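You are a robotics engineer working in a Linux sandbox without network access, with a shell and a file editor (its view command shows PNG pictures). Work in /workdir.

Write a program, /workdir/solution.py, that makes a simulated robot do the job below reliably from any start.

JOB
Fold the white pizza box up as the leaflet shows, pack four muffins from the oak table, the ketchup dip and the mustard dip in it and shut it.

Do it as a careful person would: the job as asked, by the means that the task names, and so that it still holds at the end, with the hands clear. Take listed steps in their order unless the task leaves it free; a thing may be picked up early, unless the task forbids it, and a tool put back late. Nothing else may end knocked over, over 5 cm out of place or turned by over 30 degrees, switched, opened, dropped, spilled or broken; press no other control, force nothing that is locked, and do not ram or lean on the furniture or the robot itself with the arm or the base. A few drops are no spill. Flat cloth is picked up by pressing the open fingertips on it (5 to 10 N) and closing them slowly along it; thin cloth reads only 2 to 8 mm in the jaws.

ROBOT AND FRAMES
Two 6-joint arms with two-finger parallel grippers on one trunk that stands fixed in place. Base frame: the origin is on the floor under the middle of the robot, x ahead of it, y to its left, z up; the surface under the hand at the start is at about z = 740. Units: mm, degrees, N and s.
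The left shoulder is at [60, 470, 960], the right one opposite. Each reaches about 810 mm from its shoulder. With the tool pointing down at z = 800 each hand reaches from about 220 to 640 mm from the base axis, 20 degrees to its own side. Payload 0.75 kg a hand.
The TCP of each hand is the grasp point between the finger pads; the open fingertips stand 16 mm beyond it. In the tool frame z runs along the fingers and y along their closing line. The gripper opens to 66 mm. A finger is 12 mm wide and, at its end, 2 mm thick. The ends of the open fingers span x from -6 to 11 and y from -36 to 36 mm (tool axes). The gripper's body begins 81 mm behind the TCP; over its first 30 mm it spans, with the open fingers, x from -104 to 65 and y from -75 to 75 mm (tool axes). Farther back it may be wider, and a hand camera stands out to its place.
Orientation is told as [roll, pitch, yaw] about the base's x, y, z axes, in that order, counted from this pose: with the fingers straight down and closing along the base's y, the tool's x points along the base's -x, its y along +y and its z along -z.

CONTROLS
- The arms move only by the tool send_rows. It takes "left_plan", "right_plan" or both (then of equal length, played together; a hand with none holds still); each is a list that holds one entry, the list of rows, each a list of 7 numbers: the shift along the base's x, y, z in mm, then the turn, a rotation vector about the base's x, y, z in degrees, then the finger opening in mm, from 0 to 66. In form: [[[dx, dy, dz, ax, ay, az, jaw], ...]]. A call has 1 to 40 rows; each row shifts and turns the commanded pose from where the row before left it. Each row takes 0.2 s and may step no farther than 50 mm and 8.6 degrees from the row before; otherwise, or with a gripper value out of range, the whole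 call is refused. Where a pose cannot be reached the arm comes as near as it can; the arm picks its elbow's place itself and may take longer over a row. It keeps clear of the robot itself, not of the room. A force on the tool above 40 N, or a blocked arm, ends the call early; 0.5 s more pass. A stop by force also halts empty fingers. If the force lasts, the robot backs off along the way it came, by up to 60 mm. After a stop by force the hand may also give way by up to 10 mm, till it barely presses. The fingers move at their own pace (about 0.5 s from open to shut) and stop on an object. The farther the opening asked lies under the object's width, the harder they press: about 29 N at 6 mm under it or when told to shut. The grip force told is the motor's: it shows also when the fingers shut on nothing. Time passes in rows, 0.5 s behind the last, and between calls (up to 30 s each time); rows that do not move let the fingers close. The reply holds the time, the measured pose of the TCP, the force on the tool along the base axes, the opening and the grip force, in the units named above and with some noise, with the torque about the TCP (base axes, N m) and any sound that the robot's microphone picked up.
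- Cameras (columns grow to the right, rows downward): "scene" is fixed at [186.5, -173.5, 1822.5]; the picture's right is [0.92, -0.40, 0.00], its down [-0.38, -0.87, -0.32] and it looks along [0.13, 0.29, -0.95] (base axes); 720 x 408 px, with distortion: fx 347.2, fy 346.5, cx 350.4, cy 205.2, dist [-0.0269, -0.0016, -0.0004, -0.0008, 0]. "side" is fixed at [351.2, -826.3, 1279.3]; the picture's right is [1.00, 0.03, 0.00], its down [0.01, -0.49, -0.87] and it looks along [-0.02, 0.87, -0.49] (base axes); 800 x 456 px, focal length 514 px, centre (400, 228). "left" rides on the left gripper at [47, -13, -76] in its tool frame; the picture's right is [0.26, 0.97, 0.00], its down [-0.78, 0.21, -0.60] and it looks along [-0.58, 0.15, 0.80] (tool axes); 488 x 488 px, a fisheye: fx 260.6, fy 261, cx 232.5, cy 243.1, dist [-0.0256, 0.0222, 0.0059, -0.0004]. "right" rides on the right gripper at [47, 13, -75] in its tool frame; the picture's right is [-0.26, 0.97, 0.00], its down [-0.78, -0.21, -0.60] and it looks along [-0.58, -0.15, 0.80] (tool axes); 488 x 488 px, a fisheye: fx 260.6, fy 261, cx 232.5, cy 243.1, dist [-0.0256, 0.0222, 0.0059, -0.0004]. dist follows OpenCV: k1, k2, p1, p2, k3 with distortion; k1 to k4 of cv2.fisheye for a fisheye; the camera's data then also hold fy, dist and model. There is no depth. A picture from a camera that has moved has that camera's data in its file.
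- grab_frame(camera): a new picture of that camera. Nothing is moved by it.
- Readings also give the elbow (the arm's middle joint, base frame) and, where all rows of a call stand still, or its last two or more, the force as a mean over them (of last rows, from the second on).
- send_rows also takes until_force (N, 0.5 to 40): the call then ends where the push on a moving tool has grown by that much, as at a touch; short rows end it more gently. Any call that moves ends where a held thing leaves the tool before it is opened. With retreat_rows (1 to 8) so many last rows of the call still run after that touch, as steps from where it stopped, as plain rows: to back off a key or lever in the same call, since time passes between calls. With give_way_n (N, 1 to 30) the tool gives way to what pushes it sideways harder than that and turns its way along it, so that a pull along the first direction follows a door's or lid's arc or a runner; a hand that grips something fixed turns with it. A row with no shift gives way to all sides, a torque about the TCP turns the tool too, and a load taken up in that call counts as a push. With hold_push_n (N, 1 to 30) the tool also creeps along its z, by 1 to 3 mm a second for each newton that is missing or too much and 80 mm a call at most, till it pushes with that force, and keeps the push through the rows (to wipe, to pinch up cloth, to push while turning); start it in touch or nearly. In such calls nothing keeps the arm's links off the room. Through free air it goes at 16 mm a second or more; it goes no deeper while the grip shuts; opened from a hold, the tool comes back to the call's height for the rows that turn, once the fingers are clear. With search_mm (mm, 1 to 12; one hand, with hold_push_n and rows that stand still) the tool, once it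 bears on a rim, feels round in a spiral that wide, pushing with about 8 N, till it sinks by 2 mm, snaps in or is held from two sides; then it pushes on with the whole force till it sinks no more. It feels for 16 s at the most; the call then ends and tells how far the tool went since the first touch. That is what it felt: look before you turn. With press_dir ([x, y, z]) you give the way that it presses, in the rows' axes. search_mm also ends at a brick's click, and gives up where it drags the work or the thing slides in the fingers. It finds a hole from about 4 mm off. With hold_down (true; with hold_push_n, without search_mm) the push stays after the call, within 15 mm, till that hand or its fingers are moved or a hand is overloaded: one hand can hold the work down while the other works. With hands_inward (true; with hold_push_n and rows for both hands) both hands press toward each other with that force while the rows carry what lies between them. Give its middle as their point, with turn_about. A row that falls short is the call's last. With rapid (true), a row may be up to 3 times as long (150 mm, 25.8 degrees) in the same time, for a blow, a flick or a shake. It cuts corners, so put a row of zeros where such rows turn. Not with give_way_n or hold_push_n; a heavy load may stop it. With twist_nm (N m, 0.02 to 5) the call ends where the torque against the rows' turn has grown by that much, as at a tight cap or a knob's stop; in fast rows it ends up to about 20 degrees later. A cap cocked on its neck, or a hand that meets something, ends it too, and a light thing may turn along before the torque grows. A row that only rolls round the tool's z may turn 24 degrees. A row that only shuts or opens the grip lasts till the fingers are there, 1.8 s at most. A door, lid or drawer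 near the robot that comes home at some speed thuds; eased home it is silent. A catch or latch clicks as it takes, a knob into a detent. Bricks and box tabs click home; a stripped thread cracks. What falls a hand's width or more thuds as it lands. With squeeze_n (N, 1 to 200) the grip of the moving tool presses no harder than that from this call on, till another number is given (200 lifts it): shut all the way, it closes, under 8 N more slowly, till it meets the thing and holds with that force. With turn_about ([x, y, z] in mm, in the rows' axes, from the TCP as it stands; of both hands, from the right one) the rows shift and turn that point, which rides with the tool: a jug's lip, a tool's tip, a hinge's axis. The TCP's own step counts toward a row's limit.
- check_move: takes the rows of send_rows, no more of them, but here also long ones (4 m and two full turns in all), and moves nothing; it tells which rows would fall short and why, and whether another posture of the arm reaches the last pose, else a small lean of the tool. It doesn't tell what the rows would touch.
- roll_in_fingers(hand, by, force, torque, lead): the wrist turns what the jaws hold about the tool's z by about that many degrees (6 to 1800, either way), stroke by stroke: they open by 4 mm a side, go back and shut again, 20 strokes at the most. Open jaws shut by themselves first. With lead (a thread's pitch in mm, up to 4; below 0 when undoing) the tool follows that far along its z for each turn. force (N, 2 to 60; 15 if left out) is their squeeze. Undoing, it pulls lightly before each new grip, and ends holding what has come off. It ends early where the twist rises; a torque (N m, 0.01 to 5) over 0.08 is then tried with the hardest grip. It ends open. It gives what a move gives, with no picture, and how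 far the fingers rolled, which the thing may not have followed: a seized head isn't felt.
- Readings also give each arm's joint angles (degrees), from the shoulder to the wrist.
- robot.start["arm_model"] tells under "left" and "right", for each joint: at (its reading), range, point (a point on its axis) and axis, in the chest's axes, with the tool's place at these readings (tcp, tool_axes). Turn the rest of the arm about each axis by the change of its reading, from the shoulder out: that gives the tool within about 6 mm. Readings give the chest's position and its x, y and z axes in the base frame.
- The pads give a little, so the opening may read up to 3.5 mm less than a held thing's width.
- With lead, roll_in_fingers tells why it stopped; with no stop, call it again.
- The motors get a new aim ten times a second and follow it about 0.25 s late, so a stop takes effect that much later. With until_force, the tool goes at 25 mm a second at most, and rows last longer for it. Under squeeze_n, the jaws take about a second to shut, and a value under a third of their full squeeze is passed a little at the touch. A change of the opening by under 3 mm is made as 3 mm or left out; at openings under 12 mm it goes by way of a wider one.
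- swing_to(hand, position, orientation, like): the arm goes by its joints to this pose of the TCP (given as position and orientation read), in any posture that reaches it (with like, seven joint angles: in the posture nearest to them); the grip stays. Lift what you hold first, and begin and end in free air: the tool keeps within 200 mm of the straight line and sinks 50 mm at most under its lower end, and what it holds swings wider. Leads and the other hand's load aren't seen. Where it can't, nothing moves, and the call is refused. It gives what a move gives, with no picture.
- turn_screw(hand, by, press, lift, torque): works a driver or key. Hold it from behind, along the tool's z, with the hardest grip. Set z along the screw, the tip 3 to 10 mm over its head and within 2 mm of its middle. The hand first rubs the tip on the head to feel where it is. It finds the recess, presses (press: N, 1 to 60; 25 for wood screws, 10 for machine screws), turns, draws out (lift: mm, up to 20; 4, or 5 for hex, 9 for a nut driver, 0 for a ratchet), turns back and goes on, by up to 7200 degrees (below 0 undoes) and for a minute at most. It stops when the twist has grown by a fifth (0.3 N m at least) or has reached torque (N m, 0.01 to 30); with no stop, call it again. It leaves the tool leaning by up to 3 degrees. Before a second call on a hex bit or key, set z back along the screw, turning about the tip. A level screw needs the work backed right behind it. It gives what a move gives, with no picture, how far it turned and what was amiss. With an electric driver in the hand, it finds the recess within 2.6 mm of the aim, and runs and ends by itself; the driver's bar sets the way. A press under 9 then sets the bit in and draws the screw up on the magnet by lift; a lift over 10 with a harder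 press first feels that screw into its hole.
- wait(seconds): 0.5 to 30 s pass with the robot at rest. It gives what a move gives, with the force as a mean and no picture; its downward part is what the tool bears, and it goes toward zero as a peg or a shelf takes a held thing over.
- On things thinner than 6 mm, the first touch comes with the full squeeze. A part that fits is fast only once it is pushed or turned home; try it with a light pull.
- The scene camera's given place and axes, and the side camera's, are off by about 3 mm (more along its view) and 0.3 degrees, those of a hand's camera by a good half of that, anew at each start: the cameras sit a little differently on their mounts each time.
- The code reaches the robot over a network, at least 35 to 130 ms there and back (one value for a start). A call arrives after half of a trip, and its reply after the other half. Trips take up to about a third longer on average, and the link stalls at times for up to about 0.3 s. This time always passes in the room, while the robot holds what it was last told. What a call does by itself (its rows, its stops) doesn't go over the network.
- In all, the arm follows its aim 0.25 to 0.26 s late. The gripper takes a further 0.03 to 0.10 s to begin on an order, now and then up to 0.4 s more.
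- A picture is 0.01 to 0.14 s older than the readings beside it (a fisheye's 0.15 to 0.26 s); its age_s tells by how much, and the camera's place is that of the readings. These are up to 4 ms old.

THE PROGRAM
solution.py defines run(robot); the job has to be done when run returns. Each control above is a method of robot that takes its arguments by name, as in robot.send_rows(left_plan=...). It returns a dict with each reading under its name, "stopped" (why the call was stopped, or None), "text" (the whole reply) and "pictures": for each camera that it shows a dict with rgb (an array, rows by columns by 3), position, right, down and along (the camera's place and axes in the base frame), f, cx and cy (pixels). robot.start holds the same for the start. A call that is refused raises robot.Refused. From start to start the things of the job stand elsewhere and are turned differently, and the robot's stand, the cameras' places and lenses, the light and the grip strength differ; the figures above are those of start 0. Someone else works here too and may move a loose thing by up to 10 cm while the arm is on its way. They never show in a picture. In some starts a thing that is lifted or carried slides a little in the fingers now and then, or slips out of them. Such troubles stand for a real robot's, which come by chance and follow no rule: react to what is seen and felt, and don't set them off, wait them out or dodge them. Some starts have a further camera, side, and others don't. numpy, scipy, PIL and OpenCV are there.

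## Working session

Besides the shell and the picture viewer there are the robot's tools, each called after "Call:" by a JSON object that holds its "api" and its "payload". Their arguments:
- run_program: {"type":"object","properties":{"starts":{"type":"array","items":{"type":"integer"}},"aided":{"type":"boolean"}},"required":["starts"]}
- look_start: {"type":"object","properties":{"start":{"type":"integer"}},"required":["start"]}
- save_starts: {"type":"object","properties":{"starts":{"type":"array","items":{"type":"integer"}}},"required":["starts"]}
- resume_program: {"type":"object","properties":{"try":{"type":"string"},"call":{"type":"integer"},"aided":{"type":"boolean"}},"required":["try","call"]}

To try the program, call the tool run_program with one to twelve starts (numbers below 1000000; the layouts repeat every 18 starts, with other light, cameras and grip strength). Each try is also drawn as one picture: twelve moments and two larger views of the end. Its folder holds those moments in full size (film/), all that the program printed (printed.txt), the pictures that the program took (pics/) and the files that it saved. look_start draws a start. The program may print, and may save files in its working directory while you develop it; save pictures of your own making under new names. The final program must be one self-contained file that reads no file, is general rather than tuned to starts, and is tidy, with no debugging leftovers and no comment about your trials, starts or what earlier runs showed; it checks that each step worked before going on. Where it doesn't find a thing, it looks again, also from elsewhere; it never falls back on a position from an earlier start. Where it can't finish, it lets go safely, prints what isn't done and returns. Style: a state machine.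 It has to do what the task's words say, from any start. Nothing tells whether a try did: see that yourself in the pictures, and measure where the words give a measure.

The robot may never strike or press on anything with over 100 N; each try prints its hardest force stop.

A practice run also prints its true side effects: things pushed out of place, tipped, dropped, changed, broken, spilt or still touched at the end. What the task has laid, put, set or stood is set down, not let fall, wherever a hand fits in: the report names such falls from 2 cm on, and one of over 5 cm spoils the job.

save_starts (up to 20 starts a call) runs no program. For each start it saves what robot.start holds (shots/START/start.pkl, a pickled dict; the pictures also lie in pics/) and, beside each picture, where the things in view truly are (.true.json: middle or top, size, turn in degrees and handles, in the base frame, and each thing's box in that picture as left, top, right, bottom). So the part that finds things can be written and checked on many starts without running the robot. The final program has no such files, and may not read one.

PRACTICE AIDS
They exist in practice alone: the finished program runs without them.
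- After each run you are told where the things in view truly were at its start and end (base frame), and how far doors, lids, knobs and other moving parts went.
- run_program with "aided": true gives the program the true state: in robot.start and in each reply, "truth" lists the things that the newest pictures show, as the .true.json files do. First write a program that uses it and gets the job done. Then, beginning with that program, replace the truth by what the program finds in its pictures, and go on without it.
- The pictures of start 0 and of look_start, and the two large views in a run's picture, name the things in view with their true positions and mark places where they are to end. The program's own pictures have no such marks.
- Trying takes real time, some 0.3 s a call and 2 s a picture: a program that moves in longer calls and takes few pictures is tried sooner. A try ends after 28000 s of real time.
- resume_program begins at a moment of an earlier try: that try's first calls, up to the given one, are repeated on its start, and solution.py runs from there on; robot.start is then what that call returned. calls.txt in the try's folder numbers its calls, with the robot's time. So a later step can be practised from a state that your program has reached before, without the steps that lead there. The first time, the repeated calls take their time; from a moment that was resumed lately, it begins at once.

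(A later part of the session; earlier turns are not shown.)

```bash
cd /workdir && cat src2/g_job.py
```

```text
# ------------------------------------------------------------------ the job

class State(Enum):
    CALIBRATE = "find the blank"
    SURVEY = "find the muffins and the dips"
    CLEAR = "make room for the blank"
    ALIGN = "bring the blank within reach of both hands"
    FAR_SIDE = "fold up the far side"
    NEAR_SIDE = "fold up the near side"
    BACK_EARS = "fold in the back ears"
    FRONT_EARS = "fold in the front ears"
    FRONT = "fold up the front wall"
    ROLL = "roll the front wall over"
    TABS = "press the tabs into their slots"
    BACK = "fold up the back wall"
    WINGS = "fold in the lid's wings"
    FLAP = "fold in the lid's flap"
    PACK = "pack the muffins and the dips"
    SHUT = "shut the lid"
    RECOVER = "let go and find the box again"
    DONE = "done"


ORDER = list(State)
WORK = ORDER[ORDER.index(State.FAR_SIDE):ORDER.index(State.RECOVER)]
GOODS = Counter(muffin=4, ketchup=1, mustard=1)
SQUEEZE = {"muffin": 4, "ketchup": 7, "mustard": 7}
# Places in the box, the left hand's first and the right hand's last, with the most lean that each has room for.
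SLOTS = [((55, 36), 35), ((0, 36), 25), ((-55, -36), 5), ((-55, 36), 5), ((0, -36), 25), ((55, -36), 35)]
# Calibration views: place over the blank, then the hand's veer, lean and roll.
LOOKOUTS = [((0, 0, 110), 0, 10, 0), ((50, 30, 70), 30, 35, 40), ((-50, 0, 80), -25, 35, -40),
            ((-30, -30, 110), 10, 15, -85), ((20, 0, 80), -10, 40, 0), ((30, 20, 100), 0, 15, 85)]
TABLE_LOW, TABLE_HIGH = vec(170, -740), vec(820, 620)


class Job:
    """The state machine. Each state is a method that returns the next state, or raises Failed."""

    def __init__(self, robot):
        self.rig = Rig(robot)
        self.left, self.right = self.arms = self.rig.arms
        self.box = Box((400, 0, 0))
        self.stage = State.CALIBRATE
        self.table = self.edge = self.goal = None
        self.items, self.packed = [], {}
        self.failures = Counter()

    def run(self):
        state = State.CALIBRATE
        while state is not State.DONE:
            if state in WORK:
                self.stage = state
            try:
                state = getattr(self, state.name.lower())()
            except Failed as trouble:
                self.failures[state] += 1
                if self.failures[state] > (8 if state in (State.CLEAR, State.PACK) else 4):
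                    return self.give_up(state, trouble)
                state = State.RECOVER
        print("The box is folded, packed and shut.")

    def give_up(self, state, trouble):
        self.let_go()
        undone = WORK[WORK.index(self.stage):] if self.stage in WORK else WORK
        print(f"Could not {state.value}: {trouble}. Not done: {', '.join(step.value for step in undone)}.")

    # -- moving in the box's frame

    def world(self, key):
        return Key(self.box.place(key.p), self.box.axes @ key.R, key.jaw, self.box.axes @ key.push)

    def here(self, arm):
        p, R = arm.pose(arm.aim)
        return Key(self.box.local(p), self.box.axes.T @ R, arm.jaw)

    def go(self, arm, keys, speed, **options):
        self.go_both({arm: keys}, speed, **options)

    def go_both(self, paths, speed, **options):
        self.rig.move({arm: [self.world(key) for key in keys] for arm, keys in paths.items()}, speed, **options)

    def approach(self, arm, key, clear=90):
        """Bring an empty hand to a pose in free air, by way of a safe height."""
        here = self.here(arm)
        self.go(arm, [here, here.at(max(here.p[2], clear)), key.at(max(key.p[2], clear)), key], 150)
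        self.rig.swing(arm, self.world(key))

    def hold(self, arm, key, force=25):
        """From above, press the box down."""
        self.go(arm, [key.moved(6 * UP)], 150)
        self.go(arm, [key, key.pushing(-force * UP)], 20)

    def rise(self, arm, height=100):
        here = self.here(arm)
        self.go(arm, [here, here.at(max(here.p[2], height))], 120)

    def park(self):
        """Take both hands out of the scene camera's way."""
        for arm in self.arms:
            self.rig.swing(arm, Key(vec(300, -540 * arm.sign, 980), DOWN, arm.jaw))

    def let_go(self):
        """Set down what a hand carries, open the jaws and draw both hands back."""
        for arm in self.arms:
            with suppress(Failed):
                if arm.jaw == 0 and arm.width > 30:
                    self.go(arm, [self.here(arm).at(10)], 40, until_force=6)
            with suppress(Failed):
                here = self.here(arm)
                here = here.opened(min(max(arm.width + 8, 24), 66))
                self.go(arm, [here, here, here], 50, squeeze_n=200)
                self.go(arm, [here.backed(90)], 80)
                self.rise(arm, 150)

    # -- looking

    def locate(self, *free, scan=()):
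        """Bring the box's pose, and the angles named in `free`, up to date. With `scan`, try these for the first."""
        self.rig.wait(0.5)
        views = [self.rig.look(arm) for arm in self.arms if not arm.push.any()] + [self.rig.look()]
        box = self.box.fit(views)
        if len(scan):
            box = box.scan(views, free[0], scan)
        box = box.fit(views, free, (8, 4, 2))
        found, sought = box.match(views)
        check(found > 80 and found > 0.55 * sought, "the box is not as it should be")
        self.box = box
        return views

    def find_box(self, turns):
        """Search the whole table for the box, with the hands out of the way."""
        self.park()
        view = self.rig.look()
        box = self.box.search(view, turns)
        found, sought = box.match([view])
        check(found > 80 and found > 0.4 * sought, "the box is not to be seen")
        self.box = box
        return view

    def off_goal(self, tolerance):
        return (np.abs(self.box.pose - self.goal) > tolerance).any()

    # -- getting ready

    def calibrate(self):
        """Find the flat blank, and learn from pictures of it where the hands and the cameras truly are."""
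        scene = self.find_box(np.arange(-180, 180, 3.0))
        self.box.pose[2] = (self.box.pose[2] + 180) % 360 - 180
        views = []
        for arm in self.arms:
            for (x, y, z), veer, lean, roll in LOOKOUTS:
                p = self.box.place((x, (60 if arm is self.left else -110) - y * arm.sign, z))
                heading = arm.heading(p)
                axes = [frame(leaning(heading + veer * arm.sign, lean + more), rz(heading) @ Y) @ rz(roll * arm.sign)
                        for more in (0, 10, 20, 30)]
                axes = [R for R in axes if arm.reaches(p, R)]
                if axes:
                    self.rig.move({arm: [Key(p, axes[0], 66)] * 3}, 150)
                    views.append(self.rig.look(arm))
            self.rig.move({arm: [Key(vec(300, -540 * arm.sign, 980), DOWN, 66)]}, 200)
        moved = self.box.search(self.rig.look(), np.arange(-45, 45, 3.0)).pose - self.box.pose
        check(np.abs(moved).max() < 3, "the blank has been moved")
        check(all(sum(view.arm is arm for view in views) > 3 for arm in self.arms), "the blank is out of reach")
        self.box = calibrate(self.arms, views, self.box)
        shares = [np.divide(*np.add(self.box.match([view], 1.5), 1)) for view in views]
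        check(np.sort(shares)[1] > 0.7, "the hands' pictures of the blank do not agree")
        fit_camera(scene, self.box, (15, 9, 6), 0.3, 4)
        self.rig.scene_pose = scene.R, scene.p
        self.edge = near_edge(views)
        return State.SURVEY

    def survey(self):
        """List the items on the table, and choose the place to work at."""
        self.park()
        scene = self.rig.look()
        self.items = []
        self.add_items(scene)
        for x, y in ((380, 250), (520, 330), (250, 400), (380, 450)):
            wanted = GOODS - Counter(item.kind for item in [*self.items, *self.packed.values()])
            for arm in {self.left if kind == "muffin" else self.right for kind in wanted}:
                p = vec(x, -y * arm.sign, 990)
                self.rig.swing(arm, Key(p, frame(leaning(arm.heading(p), 5), rz(arm.heading(p)) @ Y), arm.jaw))
                self.add_items(self.rig.look(arm))
        wanted = GOODS - Counter(item.kind for item in [*self.items, *self.packed.values()])
        check(not wanted, f"not found: {', '.join(wanted.elements())}")
        self.table = Table(scene, self.box, self.items)
        if self.goal is None:
            self.goal = vec(min(range(375, 412), key=self.awkwardness), 20, 0)
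        return self.stage if self.stage in (State.PACK, State.SHUT) else State.CLEAR

    def add_items(self, view):
        """Add what this picture shows of the items still wanted, those nearest to the box first."""
        found = find_items(view, TABLE_LOW, TABLE_HIGH)
        for item in sorted(found, key=lambda item: np.hypot(*(item.point - self.box.pose[:2]))):
            have = sum(other.kind == item.kind for other in [*self.items, *self.packed.values()])
            inside = (np.abs(self.box.local(vec(*item.point, 0))[:2]) < 92).all()
            if have < GOODS[item.kind] and not inside and all(np.hypot(*(item.point - other.point)) > 35 for other in self.items):
                self.items.append(item)

    def awkwardness(self, x):
        """How ill it suits to work this far out: the near side must end clearly on or off the table, the far clear of things."""
        far = Box((x, 20, 0)).place(EDGE_POINT[EDGE_POINT[:, 0] > 100])[:, :2]
        return abs(x - 392) + 100 * (-17 < self.edge - (x - 149) < 15) + 4 * max(0, 25 - self.table.room(far).min())

    def way(self, count):
        """The box's poses on its way to the place of work, turning about the blank's middle."""
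        start, end = (Box(pose).place((0, -84, 0))[:2] for pose in (self.box.pose, self.goal))
        for t in np.linspace(0, 1, count):
            heading = self.box.pose[2] + t * (self.goal[2] - self.box.pose[2])
            yield vec(*(start + t * (end - start) + rz(heading)[:2, :2] @ (0, 84)), heading)

    def leeway(self, points):
        """By how much items at these points stay clear of the blank's way and of the hands at work on it."""
        gaps = []
        for pose, margin in [(pose, 32) for pose in self.way(8)] + [(self.goal, 55)]:
            hull = cv2.convexHull(np.concatenate(Box(pose).corners())[:, :2].astype(np.float32))
            gaps.append([-cv2.pointPolygonTest(hull, tuple(map(float, p)), True) - margin for p in points])
        return np.min(gaps, 0)

    def clear(self):
        """Set aside the items that are in the blank's way."""
        while crowding := [item for item in self.items if self.leeway([item.point])[0] < 0]:
            arm = self.hand_for(crowding[0])
            self.set_aside(arm, *self.pick(arm, crowding[0]))
            self.rise(arm, 120)
        return State.ALIGN

    def align(self):
        """Slide the box to the place of work."""
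        for _ in range(6):
            if self.stage in WORK[WORK.index(State.BACK):]:
                self.grip_wall()
                self.slide_to(self.goal)
                self.leave_wall()
                return self.stage
            keys = {self.left: resting(self.left, 0, 60, 20), self.right: resting(self.right, 0, -200, 8)}
            for arm, key in keys.items():
                self.approach(arm, key.at(90))
            self.locate()
            if not self.off_goal((4, 10, 2)):
                return self.stage if self.stage in WORK else State.FAR_SIDE
            self.go_both({arm: [key.moved(6 * UP)] for arm, key in keys.items()}, 100)
            self.go_both({arm: [key, key.pushing(-10 * UP)] for arm, key in keys.items()}, 20)
            way, paths = [Box(pose) for pose in self.way(6)], {}
            for arm, key in keys.items():
                pull = 4 * unit(way[-1].place(key.p) - way[0].place(key.p) + 1e-6) - 10 * UP
                paths[arm] = [Key(box.place(key.p), box.axes @ key.R, key.jaw, pull) for box in way]
            self.rig.move(paths, 50)
            self.box = Box(self.goal, self.box.angles)
            self.go_both({arm: [key, key.at(90)] for arm, key in keys.items()}, 60)
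        raise Failed("the blank does not follow the hands")

    def recover(self):
        self.let_go()
        if self.stage is State.CALIBRATE and self.edge is None:
            return State.CALIBRATE
        self.find_box(np.arange(-45, 45, 3.0))
        if self.stage in (State.CALIBRATE, State.PACK) or self.off_goal((15, 20, 8)):
            return State.SURVEY
        return self.stage

    # -- folding

    def far_side(self):
        self.fold_side(1, self.left, Side(1, 40, 27), Side(1, 75, 30), resting(self.right, -45, 30))
        return State.NEAR_SIDE

    def near_side(self):
        self.fold_side(-1, self.right, Side(-1, 0, 20), Side(-1, -70, 15), resting(self.left, 35, 10))
        return State.BACK_EARS

    def fold_side(self, s, arm, lift, sweep, rest):
        """Start a side wall by the friction of a pad on its edge, then fold it far over so that it stays upright."""
        name, holder, depth = ("side", s), self.other(arm), Side.DEPTH
        self.approach(arm, lift.pad(depth + 4, 90, 5, 50))
        self.approach(holder, rest.at(95))
        self.locate(name, scan=np.arange(0, 100, 4) if self.failures[self.stage] else ())
        self.hold(holder, rest)

        def against_holder(keys, speed):
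            pushes = [rest.pushing(-0.45 * key.push * (1, 1, 0) - 28 * UP) for key in keys]
            self.go_both({arm: keys, holder: pushes}, speed)

        if self.box.angles[name] < 8:
            self.go(arm, [lift.pad(depth + 4, 4, 5, 50)], 150)
            self.go(arm, [lift.pad(depth + 4, -3, 5, 50), lift.pad(depth + 4, -3, 5, 50, 0, -4)], 15)
            against_holder([lift.pad(depth, -3, 5, 50, 3, -4), lift.pad(depth, -3, 5, 50, 17, -5)], 15)
            against_holder([lift.lifting(a, 17) for a in (1, 2, 4, 6, 8, 10, 12, 15, 18, 21, 25, 30, 35)], 30)
            check(arm.grip > 3, "the side slipped off the finger")
            against_holder([lift.pad(depth * cosd(35), depth * sind(35) - 8, 5, 50, 3),
                            lift.pad(depth + 8, depth * sind(35) - 12, 5, 50)], 40)
        start = max(10, self.box.angles[name] - 15)
        self.go(arm, [sweep.sweeping(start, 0).moved(10 * sweep.out)], 60)
        self.go(arm, [sweep.sweeping(a, 10) for a in (start, *steps(start, 145, 5))] + [sweep.sweeping(145, 7)], 50)
        self.rig.wait(20)
        self.go(arm, [sweep.sweeping(a, 0) for a in range(145, 90, -10)]
                + [sweep.pad(22, 50, 10, 50), sweep.pad(30, 90, 10, 50)], 80)
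        self.rise(holder)
        self.box.angles.update({name: 87, ("ear", s, 1): -12, ("ear", s, -1): -12})
        self.locate(name, scan=np.arange(0, 104, 4))
        check(self.box.angles[name] > 82.5, "the side does not stay upright")

    def back_ears(self):
        self.fold_ears(-1, self.right, resting(self.left, 0, 130), vec(0.1, 0.2, 0))
        return State.FRONT_EARS
< truncated lines 308-349 >
... 35), Y, -X), 0)
            self.approach(self.right, key.at(100))
            self.locate(*free, scan=scan)
            self.hold(self.right, key)

    def front(self):
        """Start the front wall by friction on its free edge, then get behind it and push it upright."""
        arm, depth = self.left, 119.3
        self.pin(front_pad(223, 100, 5, 60), "front", scan=np.arange(0, 64, 2) if self.failures[self.stage] else ())
        if self.box.angles["front"] > 35:
            return State.ROLL
        self.go(arm, [front_pad(223, 4, 5, 60)], 100)
        self.go(arm, [front_pad(223, -3, 5, 60), front_pad(223, -3, 5, 60, 0, -4)], 15)
        self.go(arm, [front_pad(216, -3, 5, 60, 3, -4), front_pad(216, -3, 5, 60, 10, -5)], 15)
        self.go(arm, [front_pad(96.6 + depth * cosd(a), depth * sind(a) - 3, 5, 60, 10, min(2 * a - 3, 1) - 10 * sind(a))
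                      for a in (0.5, 1, 2, 3, 5, 7, 9, 12, 15, 18)], 30)
        check(arm.grip > 1.5, "the front wall slipped off the finger")
        self.go(arm, [front_pad(y, z, tilt, 66, force) for y, z, tilt, force in (
            (205, 38, 20, 4), (195, 40, 35, 2), (180, 40, 40, 1), (160, 40, 40, 1),
            (140, 42, 35, 1), (120, 45, 25, 2), (105, 45, 12, 3), (98, 45, 5, 3))], 40)
        self.go(arm, [front_pad(130, 45, 25, 66), front_pad(180, 55, 30, 66), inner_pad(200, 85, 30, 55)], 80)
        self.box.angles["front"] = 42
        return State.ROLL

    def roll(self):
        """Push the wall's upper part over the ears and down inside, and pinch it against the wall."""
        arm = self.left
        self.pin(inner_pad(200, 100, 30, 55))
        self.locate("front", scan=np.arange(0, 64, 2))
        check(self.box.angles["front"] > 30, "the front wall has not risen")
        self.go(arm, [inner_pad(200, 72, 28, 55)], 80)
        self.go(arm, [inner_pad(160, 80, 28, 55, 1), inner_pad(125, 92, 28, 55, 1), inner_pad(99, 98, 28, 55, 2)], 50)
        self.go(arm, [inner_pad(94 - 42 * sind(a) + 3 * cosd(a), 58 + 42 * cosd(a) + 2 * sind(a), 28, 55,
                                3 * cosd(a), -5 * sind(a)) for a in (15, 30, 45, 60, 72)], 40)
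        self.go(arm, [inner_pad(y, z, tilt, jaw, 0, -force) for y, z, tilt, jaw, force in (
            (60, 66, 28, 46, 5), (60, 58, 25, 44, 5), (60, 48, 20, 42, 5),
            (61, 36, 12, 39, 5), (61, 20, 3, 38, 3), (61, 3, 0, 38, 1))], 15)
        self.go(arm, [inner_pad(y, 3, 0, jaw) for y, jaw in ((70, 28), (80, 16), (88.5, 6), (93, 0), (93, 0))], 10)
        check(6.5 < arm.width < 11, "the front wall is not doubled")
        self.go(arm, [on_wall(4, 24)] * 2, 10)
        self.box.angles.update(front=90, rim=72, inner=108)
        return State.TABS

    def tabs(self):
        """Drag the inner wall down till its tabs stand in the slots, then press it home from above."""
        arm, clicks = self.left, self.rig.clicks
        self.pin(on_wall(90, 26))
        self.go(arm, [on_wall(14, 26)], 100)
        self.go(arm, [on_wall(14)] * 6, 10, squeeze_n=17)
        check(6.5 < arm.width < 12, "the front wall is not doubled")
        for z, force in ((14, 8), (12, 14), (10, 14), (8, 14), (6, 14), (6, 0)):
            self.go(arm, [on_wall(z).pushing(-force * UP)], 10)
        self.go(arm, [on_wall(6, 24)] * 2, 10, squeeze_n=200)
        top = Key(vec(0, 91, 58), tool(-UP, X, Y), 60)
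        self.approach(arm, top.at(95))
        self.hold(arm, top, 18)
        self.rise(arm)
        check(self.rig.clicks >= 2, "the tabs have not clicked home")
        self.rise(self.right)
        self.box.angles.update({"rim": 90, "inner": 90, ("side", 1): 89, ("side", -1): 89})
        return State.BACK

    def grip_wall(self, *free, scan=()):
        """Take the box by its front wall with the left hand, if that does not hold it yet."""
        if not self.left.push.any():
            self.approach(self.left, on_wall(90, 34))
            self.locate(*free, scan=scan)
            self.go(self.left, [on_wall(25, 34)], 100)
            self.go(self.left, [on_wall(25)] * 5 + [on_wall(25).pushing(-6 * UP)], 50)
        check(6.5 < self.left.width < 11, "the left hand has no hold of the front wall")

    def slide_to(self, pose):
        self.box = Box(pose, self.box.angles)
        self.go(self.left, [on_wall(25), on_wall(25), on_wall(25).pushing(-6 * UP)], 50)

    def leave_wall(self):
        self.go(self.left, [on_wall(25), on_wall(25, 30), on_wall(25, 30), on_wall(90, 30)], 100)

    def back(self):
        """Tip the box to get under the lid, then push the back wall upright and hold it there."""
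        arm = self.right
        self.approach(arm, prodding(-420, 90, 68), 110)
        self.grip_wall("back", scan=np.arange(0, 50, 1.5) if self.failures[self.stage] else ())
        if self.box.angles["back"] < 24:
            self.go(self.left, [on_wall(25, 0, tilt) for tilt in range(0, 21, 2)], 30)
            self.go(arm, [prodding(-335, 95, 68)], 60)
            self.go(self.left, [on_wall(25, 0, tilt) for tilt in range(18, -1, -2)] + [on_wall(25).pushing(-6 * UP)], 30)
            self.go(arm, [under_lid(a, r) for a, r in ((30, 260), (40, 260), (50, 260), (60, 256))], 80)
            self.go(arm, [prodding(-195, 205, 68), prodding(-170, 160, 66), prodding(-150, 115, 62)], 60)
            self.go(arm, [prodding(-128, 75, 58, (1, 0)), prodding(-112, 52, 55, (2, 0)), prodding(-99, 45, 50, (6, 0))], 40)
            self.rig.wait(20)
            self.go(arm, [prodding(*key) for key in (
                (-99, 45, 50), (-120, 42, 60), (-150, 45, 66), (-230, 70, 68), (-330, 110, 68), (-420, 130, 60))], 60)
        self.approach(arm, prodding(-420, 230, 50, jaw=60))
        self.box.angles.update(back=35, lid=-1)
        self.locate("back", scan=np.arange(0, 60, 1.5))
        check(self.box.angles["back"] > 24, "the back wall has not taken a fold")
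        return State.WINGS

    def wings(self):
        for s in (1, -1):
            def grip(angle):
                angles = {**self.box.angles, ("wing", s): angle}
                return pinching(("wing", s), angles, (125.8 * s, -299.4), vec(-s * sind(25), cosd(25), 0), s * X)

            if self.box.angles["wing", s] < 80:
                self.approach(self.right, prodding(-420, 230, 50, jaw=60), 200)
                self.grip_wall("back")
                self.slide_to((385, 20, -6 * s))
                self.locate("back")
                self.bend(self.right, ("wing", s), grip, 150, 88, 20, 200)
                self.box.angles["flap"] = -13
        return State.FLAP

    def flap(self):
        def grip(angle):
            back = np.interp(angle, (0, 90), (rest, 15)) if angle != 62 else rest
            return pinching("flap", {**self.box.angles, "back": back, "flap": angle}, (0, -362.8), Y, -X)

        self.approach(self.right, prodding(-420, 230, 50, jaw=60), 200)
        self.grip_wall("back")
        self.slide_to((380, 20, 3))
        self.locate("back")
        rest = self.box.angles["back"]
        self.bend(self.right, "flap", grip, 110, 62, 5, 200)
        self.leave_wall()
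        return State.PACK

    # -- packing

    def hand_for(self, item):
        return self.left if item.point[1] > self.goal[1] else self.right

    def gripping(self, point, ground, heading, lean):
        """The key with open jaws about an item at this point; all but the result is in the base frame."""
        R = frame(leaning(heading, lean), rz(heading) @ Y)
        return Key(self.box.local(vec(*point, ground + 19) + 10 * R[:, 2]), self.box.axes.T @ R, 66)

    def grasp(self, arm, item):
        """The heading and the lean for taking an item: as upright as the reach allows, clear of its neighbours."""
        options = []
        for lean in range(5, 55, 5):
            for veer in (0, 30, -30, 60, -60):
                heading = arm.heading(item.point) + veer
                key = self.world(self.gripping(item.point, TABLE, heading, lean))
                if arm.reaches(key.p, key.R) and arm.reaches(key.p + self.headroom(arm) * UP, key.R):
                    fingers = item.point + np.outer((40, -40), key.R[:2, 1])
                    room = min([np.hypot(*(fingers - other.point).T).min() for other in self.items if other is not item],
                               default=50)
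                    options.append((lean + abs(veer) / 30 + 2 * max(0, 42 - room), heading, lean))
        check(options, f"the {item.kind} is out of reach")
        return min(options)[1:]

    def headroom(self, arm):
        """The height at which a hand passes over the box on its side."""
        return 80 if arm is self.left else max(80, np.concatenate(self.box.corners())[:, 2].max() - FLOOR + 35)

    def pick(self, arm, item):
        """Find an item again from right above and take it. Returns it and the hand's lean."""
        clear = self.headroom(arm)
        for _ in range(4):
            heading, lean = self.grasp(arm, item)
            self.approach(arm, self.gripping(item.point, TABLE, heading, lean).moved(45 * UP), clear)
            self.rig.wait(0.5)
            self.items = [other for other in self.items if other is not item]
            seen = [new for new in find_items(self.rig.look(arm), item.point - 120, item.point + 120)
                    if new.kind == item.kind and all(np.hypot(*(new.point - other.point)) > 30 for other in self.items)]
            check(seen, f"the {item.kind} is gone from its place")
            was, item = item, min(seen, key=lambda new: np.hypot(*(new.point - item.point)))
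            self.items.append(item)
            if np.hypot(*(item.point - was.point)) < 10:
                break
            clear = 50
        key = self.gripping(item.point, TABLE, heading, lean)
        self.go(arm, [key.moved(40 * UP), key], 60)
        self.go(arm, [key.opened(0)] * 4, 60, squeeze_n=SQUEEZE[item.kind])
        check(38 < arm.width < 56, f"the fingers missed the {item.kind}")
        self.items.pop()
        return item, lean

    def put(self, arm, way, key):
        """Carry an item along these keys and set it down."""
        self.go(arm, [k.opened(0) for k in (*way, key.at(45))], 120, carrying=True)
        check(arm.width > 30, "an item slipped out of the fingers")
        self.go(arm, [key.opened(0)] * 2, 40, carrying=True)
        check(arm.width > 30, "an item slipped out of the fingers")
        key = key.opened(min(arm.width + 8, 66))
        self.go(arm, [key] * 3, 40, squeeze_n=200)
        self.go(arm, [key.at(80)], 80)

    def set_aside(self, arm, item, lean):
        """Set the item in this hand on the nearest free spot of the table that is handy for packing."""
        spots = np.mgrid[230:620:10, -640:560:10].reshape(2, -1).T.astype(float)
        reach = np.hypot(*(spots - arm.shoulder[:2]).T)
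        spots = spots[(reach > 260) & (reach < 540) & (self.table.room(spots) > 45) & (spots[:, 0] > self.edge + 45)]
        check(len(spots), "there is no room on the table")
        apart = np.min([np.hypot(*(spots - other.point).T) for other in self.items] + [np.full(len(spots), 85)], 0)
        cost = np.hypot(*(spots - item.point).T) + 20 * (85 - apart) + 50 * np.maximum(0, 15 - self.leeway(spots))
        spot = spots[cost.argmin()]
        key = self.gripping(spot, TABLE, arm.heading(spot), lean)
        self.put(arm, [self.here(arm).at(50), key.at(50)], key)
        self.items.append(Item(item.kind, spot))

    def pack(self):
        """Pack the items one by one, those that need the most reach first."""
        while self.items:
            item = max(self.items, key=lambda item: (self.hand_for(item) is self.right,
                                                     np.hypot(*(item.point - self.hand_for(item).shoulder[:2]))))
            arm = self.hand_for(item)
            self.approach(self.other(arm), self.aside(self.other(arm)), self.headroom(self.other(arm)))
            self.locate("back")
            slot, most = next(slot for slot in SLOTS[::-arm.sign] if slot[0] not in self.packed)
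            item, lean = self.pick(arm, item)
            if lean > most:
                self.set_aside(arm, item, lean)
                continue
            key = self.gripping(self.box.place((*slot, 0))[:2], FLOOR, self.box.pose[2], lean)
            high = self.headroom(arm)
            over = [key.at(high).moved(-200 * Y), key.at(110).moved(-50 * Y)] if arm is self.right else []
            self.put(arm, [self.here(arm).at(high), *over, key.at(80)], key)
            self.packed[slot] = item
        return State.SHUT

    def aside(self, arm):
        """Where a hand waits, looking at the box, while the other one packs."""
        return resting(arm, 0, 240, 0).at(130) if arm is self.left else prodding(-420, 230, 50, jaw=60)

    # -- shutting

    def shut(self):
        """Raise the lid and bring it down with the right hand while the left one tucks the flap in."""
        left, right = self.arms
        self.approach(right, self.aside(right), self.headroom(right))
        self.approach(left, pegging(150, 110))
        self.locate("back")
        self.hold(left, pegging(90, 63), 15)
        self.go(right, [prodding(-380, 100, 68)], 120)
        self.go(right, [under_lid(a, r) for a, r in (
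            (26, 215), (35, 215), (45, 215), (55, 212), (65, 205), (75, 180), (85, 140))], 80)
        self.go(right, [cupping(90, 0, 0, 62, 65), cupping(80, 0, 40, 55, 62), cupping(70, 2)], 50)
        self.go(right, [cupping(rise, 3) for rise in (55, 45, 35, 27, 23)], 30)
        self.go(left, [pegging(90, 63), pegging(90, 70), pegging(170, 80)], 80)
        self.box.angles.update(back=90, lid=60)
        self.locate("lid", "flap", scan=np.arange(44, 74, 1.5))
        rise = 90 - self.box.angles["lid"]
        hinge = vec(-96.6, 55.3) + rz(rise)[:2, :2] @ (183.4, 0)

        def on_flap(angle, force=3):
            R = rz(rise - angle)[:2, :2]
            return pegging(*(hinge + R @ (30, 3.5)), R @ (0, -force))

        self.go(left, [on_flap(45, 0).moved(30 * Y), on_flap(45, 0)], 80)
        self.go(left, [on_flap(angle) for angle in (62, 74, 86, 98, 110)], 30)
        self.go_both({left: [pegging(77, 92, (-3, 0)), pegging(81, 76, (-3, 0)), pegging(84, 66, (-2, 0))],
                      right: [cupping(rise, 4) for rise in (16, 10, 5)]}, 20)
        self.go(left, [pegging(110, 75), pegging(110, 110), pegging(72, 110)], 60)
        self.go_both({left: [pegging(72, 80), pegging(74, 63, (0, -3)), pegging(74, 63, (0, -8))],
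                      right: [cupping(3, 3), cupping(0, 2), cupping(0, 2)]}, 20)
        self.rig.wait(10)
        self.go(right, [cupping(0), cupping(0).moved(vec(0, -60, 60))], 60)
        self.go(left, [pegging(74, 63), pegging(100, 130), pegging(230, 110)], 60)
        self.box.angles.update(back=88, lid=92, flap=87)
        self.locate("lid", scan=np.arange(40, 96, 1.5))
        check(self.box.angles["back"] + self.box.angles["lid"] > 176, "the lid does not stay shut")
        self.park()
        return State.DONE


def run(robot):
    Job(robot).run()
```

```bash
cd /workdir && sed -n 305,352p src2/g_job.py; cat src2/x_dev.py; cat mk2.sh lg.sh pm.sh lib2.py
```

```text
    def back_ears(self):
        self.fold_ears(-1, self.right, resting(self.left, 0, 130), vec(0.1, 0.2, 0))
        return State.FRONT_EARS

    def front_ears(self):
        self.fold_ears(1, self.left, resting(self.right, 0, -175, jaw=60), vec(0.1, 0, 0))
        return State.FRONT

    def fold_ears(self, t, arm, rest, lean):
        holder = self.other(arm)
        self.approach(holder, rest.at(100))
        self.approach(arm, resting(arm, 0, 150 * t, 10).at(120))
        self.locate()
        self.hold(holder, rest)
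        for s in (-1, 1):
            def grip(angle):
                angles = {("side", s): 90, ("ear", s, t): angle}
                return pinching(("ear", s, t), angles, (128 * s, 136.3 * t), -s * X, s * t * Y, lean * (s > 0))

            if self.box.angles["ear", s, t] < 80:
                self.bend(arm, ("ear", s, t), grip, 149, 89, 20)
        self.rise(holder)

    def bend(self, arm, name, grip, most, rest, seconds, clear=90):
        """Pinch a panel, fold it past its place and hold it there till the crease has set."""
        start = self.box.angles[name]
        self.approach(arm, grip(start).opened(60).backed(65), clear)
        self.go(arm, [grip(start).opened(60)], 120)
        self.go(arm, [grip(start).opened(jaw) for jaw in (20, 6, 0, 0, 0)], 50)
        check(0.8 < arm.width < 4.5, "the fingers missed the card")
        self.go(arm, [grip(a) for a in (*steps(start, most, 10), most)], 80)
        self.rig.wait(seconds)
        check(0.8 < arm.width < 4.5, "the card slipped out of the fingers")
        self.go(arm, [grip(a) for a in steps(most, rest, 10)]
                + [grip(rest).opened(15), grip(rest).opened(30), grip(rest).opened(30).backed(65)], 80)
        self.box.angles[name] = rest

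    def other(self, arm):
        return self.right if arm is self.left else self.left

    def pin(self, ready, *free, scan=()):
        """Bring the left hand to the pose `ready`, and pin the box's bottom with the right one, if it does not yet."""
        self.approach(self.left, ready)
        if not self.right.push.any():
            key = Key(vec(0, -65, 2), tool(leaning(90, 35), Y, -X), 0)
            self.approach(self.right, key.at(100))
            self.locate(*free, scan=scan)
            self.hold(self.right, key)


# ---- development only
import pickle, base64, sys, time
np.set_printoptions(precision=1, suppress=True, linewidth=220)
LOG = open('log.txt', 'w')
def say(*a): print(re.sub(r' +', ' ', ' '.join(map(str, a))).replace('[ ', '[').replace('. ', ' ').replace('.]', ']'), file=LOG, flush=True)
TRUE = {'left side': ('side', 1), 'right side': ('side', -1), 'left front ear': ('ear', 1, 1), 'left back ear': ('ear', 1, -1), 'right front ear': ('ear', -1, 1),
        'right back ear': ('ear', -1, -1), 'front wall': 'front', 'wall top': 'rim', 'inner wall': 'inner', 'back wall': 'back', 'lid': 'lid', 'lid flap': 'flap',
        'left lid wing': ('wing', 1), 'right lid wing': ('wing', -1)}
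def short(n): return n if isinstance(n, str) else n[0] + 'FN'[n[1] < 0] + ('fb'[n[2] < 0] if len(n) > 2 else '')
class Spy:
    def __init__(s, robot): s.robot = robot; s.start = robot.start; s.Refused = robot.Refused; s.n = 0; s.angles = {}; s.shown = {}; s.box = None; s.things = []; s.t = 0; s.job = None; s.told = None
    def __getattr__(s, name):
        def call(**k):
            r = getattr(s.robot, name)(**k); s.n += 1; s.t = r.get('time_s', s.t); s.last = r
            if r.get('truth') is not None:
                s.things = [(t['name'][:4], *t['centre'], t['tilt']) for t in r['truth'] if t['name'] == 'muffin' or 'dip' in t['name']]
            for t in r.get('truth') or []:
                if 'now' in t and t['name'][16:] in TRUE and t['name'].startswith('white'): s.angles[TRUE[t['name'][16:]]] = t['now']
                if t['name'] == 'white pizza box': s.box = vec(*t['centre'][:2], t['yaw'] % 360 - 180, t['tilt'])
            for l in r['text'].split('\n'):
                if name != 'grab_frame' and l and not re.match('time_s|left_|right_|chest|stopped|.*joints allow', l): say('   >>', s.n, l[:160])
            if r.get('stopped'): say('   STOP', s.n, r['stopped'][:150])
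            if name != 'grab_frame' and s.job and s.job.state.name in VERBOSE: s.tell(name[:4], [a for a in s.job.arms if a.name + '_plan' in k], r)
            return r
        return call
    def news(s):
        d = {short(k): v for k, v in s.angles.items() if abs(v - s.shown.get(k, 0)) > 1.5}
        s.shown.update({k: v for k, v in s.angles.items() if short(k) in d})
        out = ' '.join('%s=%.0f' % kv for kv in d.items())
        if s.box is not None and (s.told is None or np.abs(s.box - s.told).max() > 1.5): s.told = s.box; out += ' box %s' % s.box
        return out
    def tell(s, tag, arms, r):
        out = ''
        for a in arms:
            b = Arm.__new__(Arm); b.__dict__.update(a.__dict__); b.read(r); B = s.job.box
            out += ' %s %s off %s w%.1f f%.0f F%s' % (a.name[0], B.local(a.pose(a.aim)[0]).round(), (b.pose()[0] - a.pose(a.aim)[0]) @ B.axes, b.width, b.grip, (vec(*r[a.name + '_force']) @ B.axes).round())
        f = sys._getframe(); line = 0
        while f:
            if f.f_code.co_name == s.job.state.name.lower() or f.f_code.co_name in ('fold_side', 'bend', 'pick', 'put'): line = line or f.f_lineno
            f = f.f_back
        if arms or tag == 'wait': say('  ', s.n, 'L%d' % line, out, s.news())
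VERBOSE, UNTIL, RESUME = (), None, None
def run(robot):
    spy = Spy(robot)
    if RESUME:
        job = Job.__new__(Job); d, rig, arms, spy.n, first = pickle.loads(base64.b64decode(RESUME)); job.__dict__.update(d)
        job.rig = Rig.__new__(Rig); job.rig.__dict__.update(rig); job.rig.robot = spy
        job.left, job.right = job.arms = job.rig.arms = [Arm.__new__(Arm) for a in arms]
        for a, d in zip(job.arms, arms): a.__dict__.update(d)
        job.box = Box(*job.box); job.stage = State[job.stage]; job.failures = Counter({State[k]: v for k, v in job.failures.items()})
        job.items = [Item(*i) for i in job.items]; job.packed = {k: Item(*i) for k, i in job.packed.items()}
        if job.table: t = Table.__new__(Table); t.corner = job.table[0]; t.distance = cv2.imdecode(job.table[1], 0).astype(float); job.table = t
        Job.first = State[first]
    else: job = Job(spy)
    spy.job = job; job.state = State.CALIBRATE
    def keep(state):
        d = {k: v for k, v in job.__dict__.items() if k not in ('rig', 'left', 'right', 'arms', 'state') and not callable(v)}
        d.update(box=(job.box.pose, job.box.angles), stage=job.stage.name, failures={k.name: v for k, v in job.failures.items()}, items=[tuple(i) for i in job.items], packed={k: tuple(i) for k, i in job.packed.items()},
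                 table=job.table and (job.table.corner, cv2.imencode('.png', job.table.distance.clip(0, 60).astype(np.uint8))[1]))
        pickle.dump((d, {k: v for k, v in job.rig.__dict__.items() if k not in ('robot', 'arms', 'look')}, [a.__dict__ for a in job.arms], spy.n, state.name), open('st_%d.pkl' % spy.n, 'wb'))
    def wrap(state):
        f = getattr(job, state.name.lower())
        def g():
            if state.name == UNTIL: keep(state); say('UNTIL', spy.n); return State.DONE
            job.state = state; keep(state); say('==', state.name, 'call', spy.n, 't', round(spy.t), spy.news())
            try: out = f()
            except Failed as e: say('!! FAILED', spy.n, e, spy.news()); raise
            if state.name == 'CALIBRATE': say('   edge', job.edge, 'pose', job.box.pose, spy.box)
            if state.name in ('SURVEY', 'CLEAR'): say('   goal', job.goal, [(i.kind[:4], *i.point.round().astype(int).tolist()) for i in job.items])
            return out
        setattr(job, state.name.lower(), g)
    for state in ORDER[:-1]: wrap(state)
    if RESUME and Job.first is not State.CALIBRATE:
        real = job.calibrate
        def once(): job.calibrate = real; return Job.first
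        job.calibrate = once
    seen = []; look = job.rig.look
    def looked(arm=None):
        v = look(arm); seen.append((spy.n, arm.name if arm else 'scene', v.R, v.p, arm and v.width, job.box.pose.copy(), dict(job.box.angles), spy.box, dict(spy.angles), spy.things)); pickle.dump(seen, open('views.pkl', 'wb')); return v
    job.rig.look = looked
    match = Box.match
    def matched(box, views, reach=2.0):
        out = match(box, views, reach); f = sys._getframe(1)
        if f.f_code.co_name in ('locate', 'find_box'):
            free = f.f_locals.get('free', ())
            say('   fit', spy.n, box.pose, 'd', box.pose - spy.box[:3] if spy.box is not None else '', *['%s %.1f/%s' % (short(n), box.angles[n], spy.angles.get(n)) for n in free], *['%d/%d' % match(box, [v], reach) for v in views])
        return out
    Box.match = matched
    t0 = time.time()
    try: job.run()
    except Exception: say('!! CRASH', __import__('traceback').format_exc())
    say('END', spy.n, round(spy.t), 's; real', round(time.time() - t0), spy.news(), [(n, *job.box.local(vec(x, y, z)).round().astype(int).tolist(), t) for n, x, y, z, t in spy.things])
#!/bin/bash
# mk2.sh ['python settings'] [st_N.pkl] : dev build;  mk2.sh final : the finished program
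cd /workdir
if [ "$1" = final ]; then cat src2/[a-w]_*.py > solution.py; else
cat src2/[a-x]_*.py > solution.py; echo "$1" >> solution.py
[ -n "$2" ] && echo "RESUME = '$(base64 -w0 $2)'" >> solution.py; fi
python3 -m py_compile solution.py
#!/bin/bash
# lg.sh RUN [regex to keep] : brief log of a run
cd /workdir; for d in runs/$1*; do echo "## $d"; grep -E "${2:-^==|!!|STOP|>>|fit|edge|goal|END|UNTIL}" $d/log.txt | cut -c1-${W:-170}; grep -v '^$' $d/printed.txt | tail -${P:-3} | cut -c1-250; done
#!/bin/bash
# pm.sh cam cols scale [crop x0 y0 x1 y1]: montage of the last run's own pictures
cd /workdir; python3 - "$@" <<'P'
import sys, glob, cv2, numpy as np, os
cam, cols, sc = sys.argv[1], int(sys.argv[2]), float(sys.argv[3]); crop = [int(v) for v in sys.argv[4:8]]
d = sorted(glob.glob('runs/*'))[-1]
fs = sorted(glob.glob(d + '/pics/*_%s.png' % cam), key=lambda f: int(os.path.basename(f).split('_')[0]))[int(os.environ.get('SKIP', 1)):]
ims = []
for f in fs:
    im = cv2.imread(f)
    if crop: im = im[crop[1]:crop[3], crop[0]:crop[2]]
    im = cv2.resize(im, None, fx=sc, fy=sc, interpolation=cv2.INTER_AREA if sc < 1 else cv2.INTER_CUBIC)
    cv2.putText(im, os.path.basename(f)[:-4], (2, 12), 0, 0.45, (0, 255, 255), 1); ims.append(im)
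while len(ims) % cols: ims.append(ims[0] * 0)
cv2.imwrite('tmp/m.png', np.vstack([np.hstack(ims[i:i + cols]) for i in range(0, len(ims), cols)]))
P
import pickle, sys, glob, os, json, time
exec(''.join(open(f).read() for f in sorted(glob.glob('/workdir/src2/[a-w]_*.py'))))
np.set_printoptions(precision=1, suppress=True, linewidth=200)
def pic(f):
    d = json.load(open(f[:-4] + '.json')); d['rgb'] = cv2.imread(f)[..., ::-1]; return d
def draw(view, box, reach=3):
    im = np.ascontiguousarray(view.rgb[..., ::-1].astype(np.uint8)); im = cv2.resize(im, None, fx=2, fy=2)
    for P in box.corners():
        Q = np.concatenate([a + (b - a) * np.linspace(0, 1, 12)[:, None] for a, b in zip(P, np.roll(P, -1, 0))])
        cv2.polylines(im, [((view.project(Q) * 2 + 0.5) * 8).astype(np.int32)], True, (255, 80, 0), 1, cv2.LINE_AA, 3)
    for u in box.edges(view, reach).uv: cv2.circle(im, tuple((u * 2 + 0.5).round().astype(int).tolist()), 1, (0, 255, 0), -1)
    return im
```

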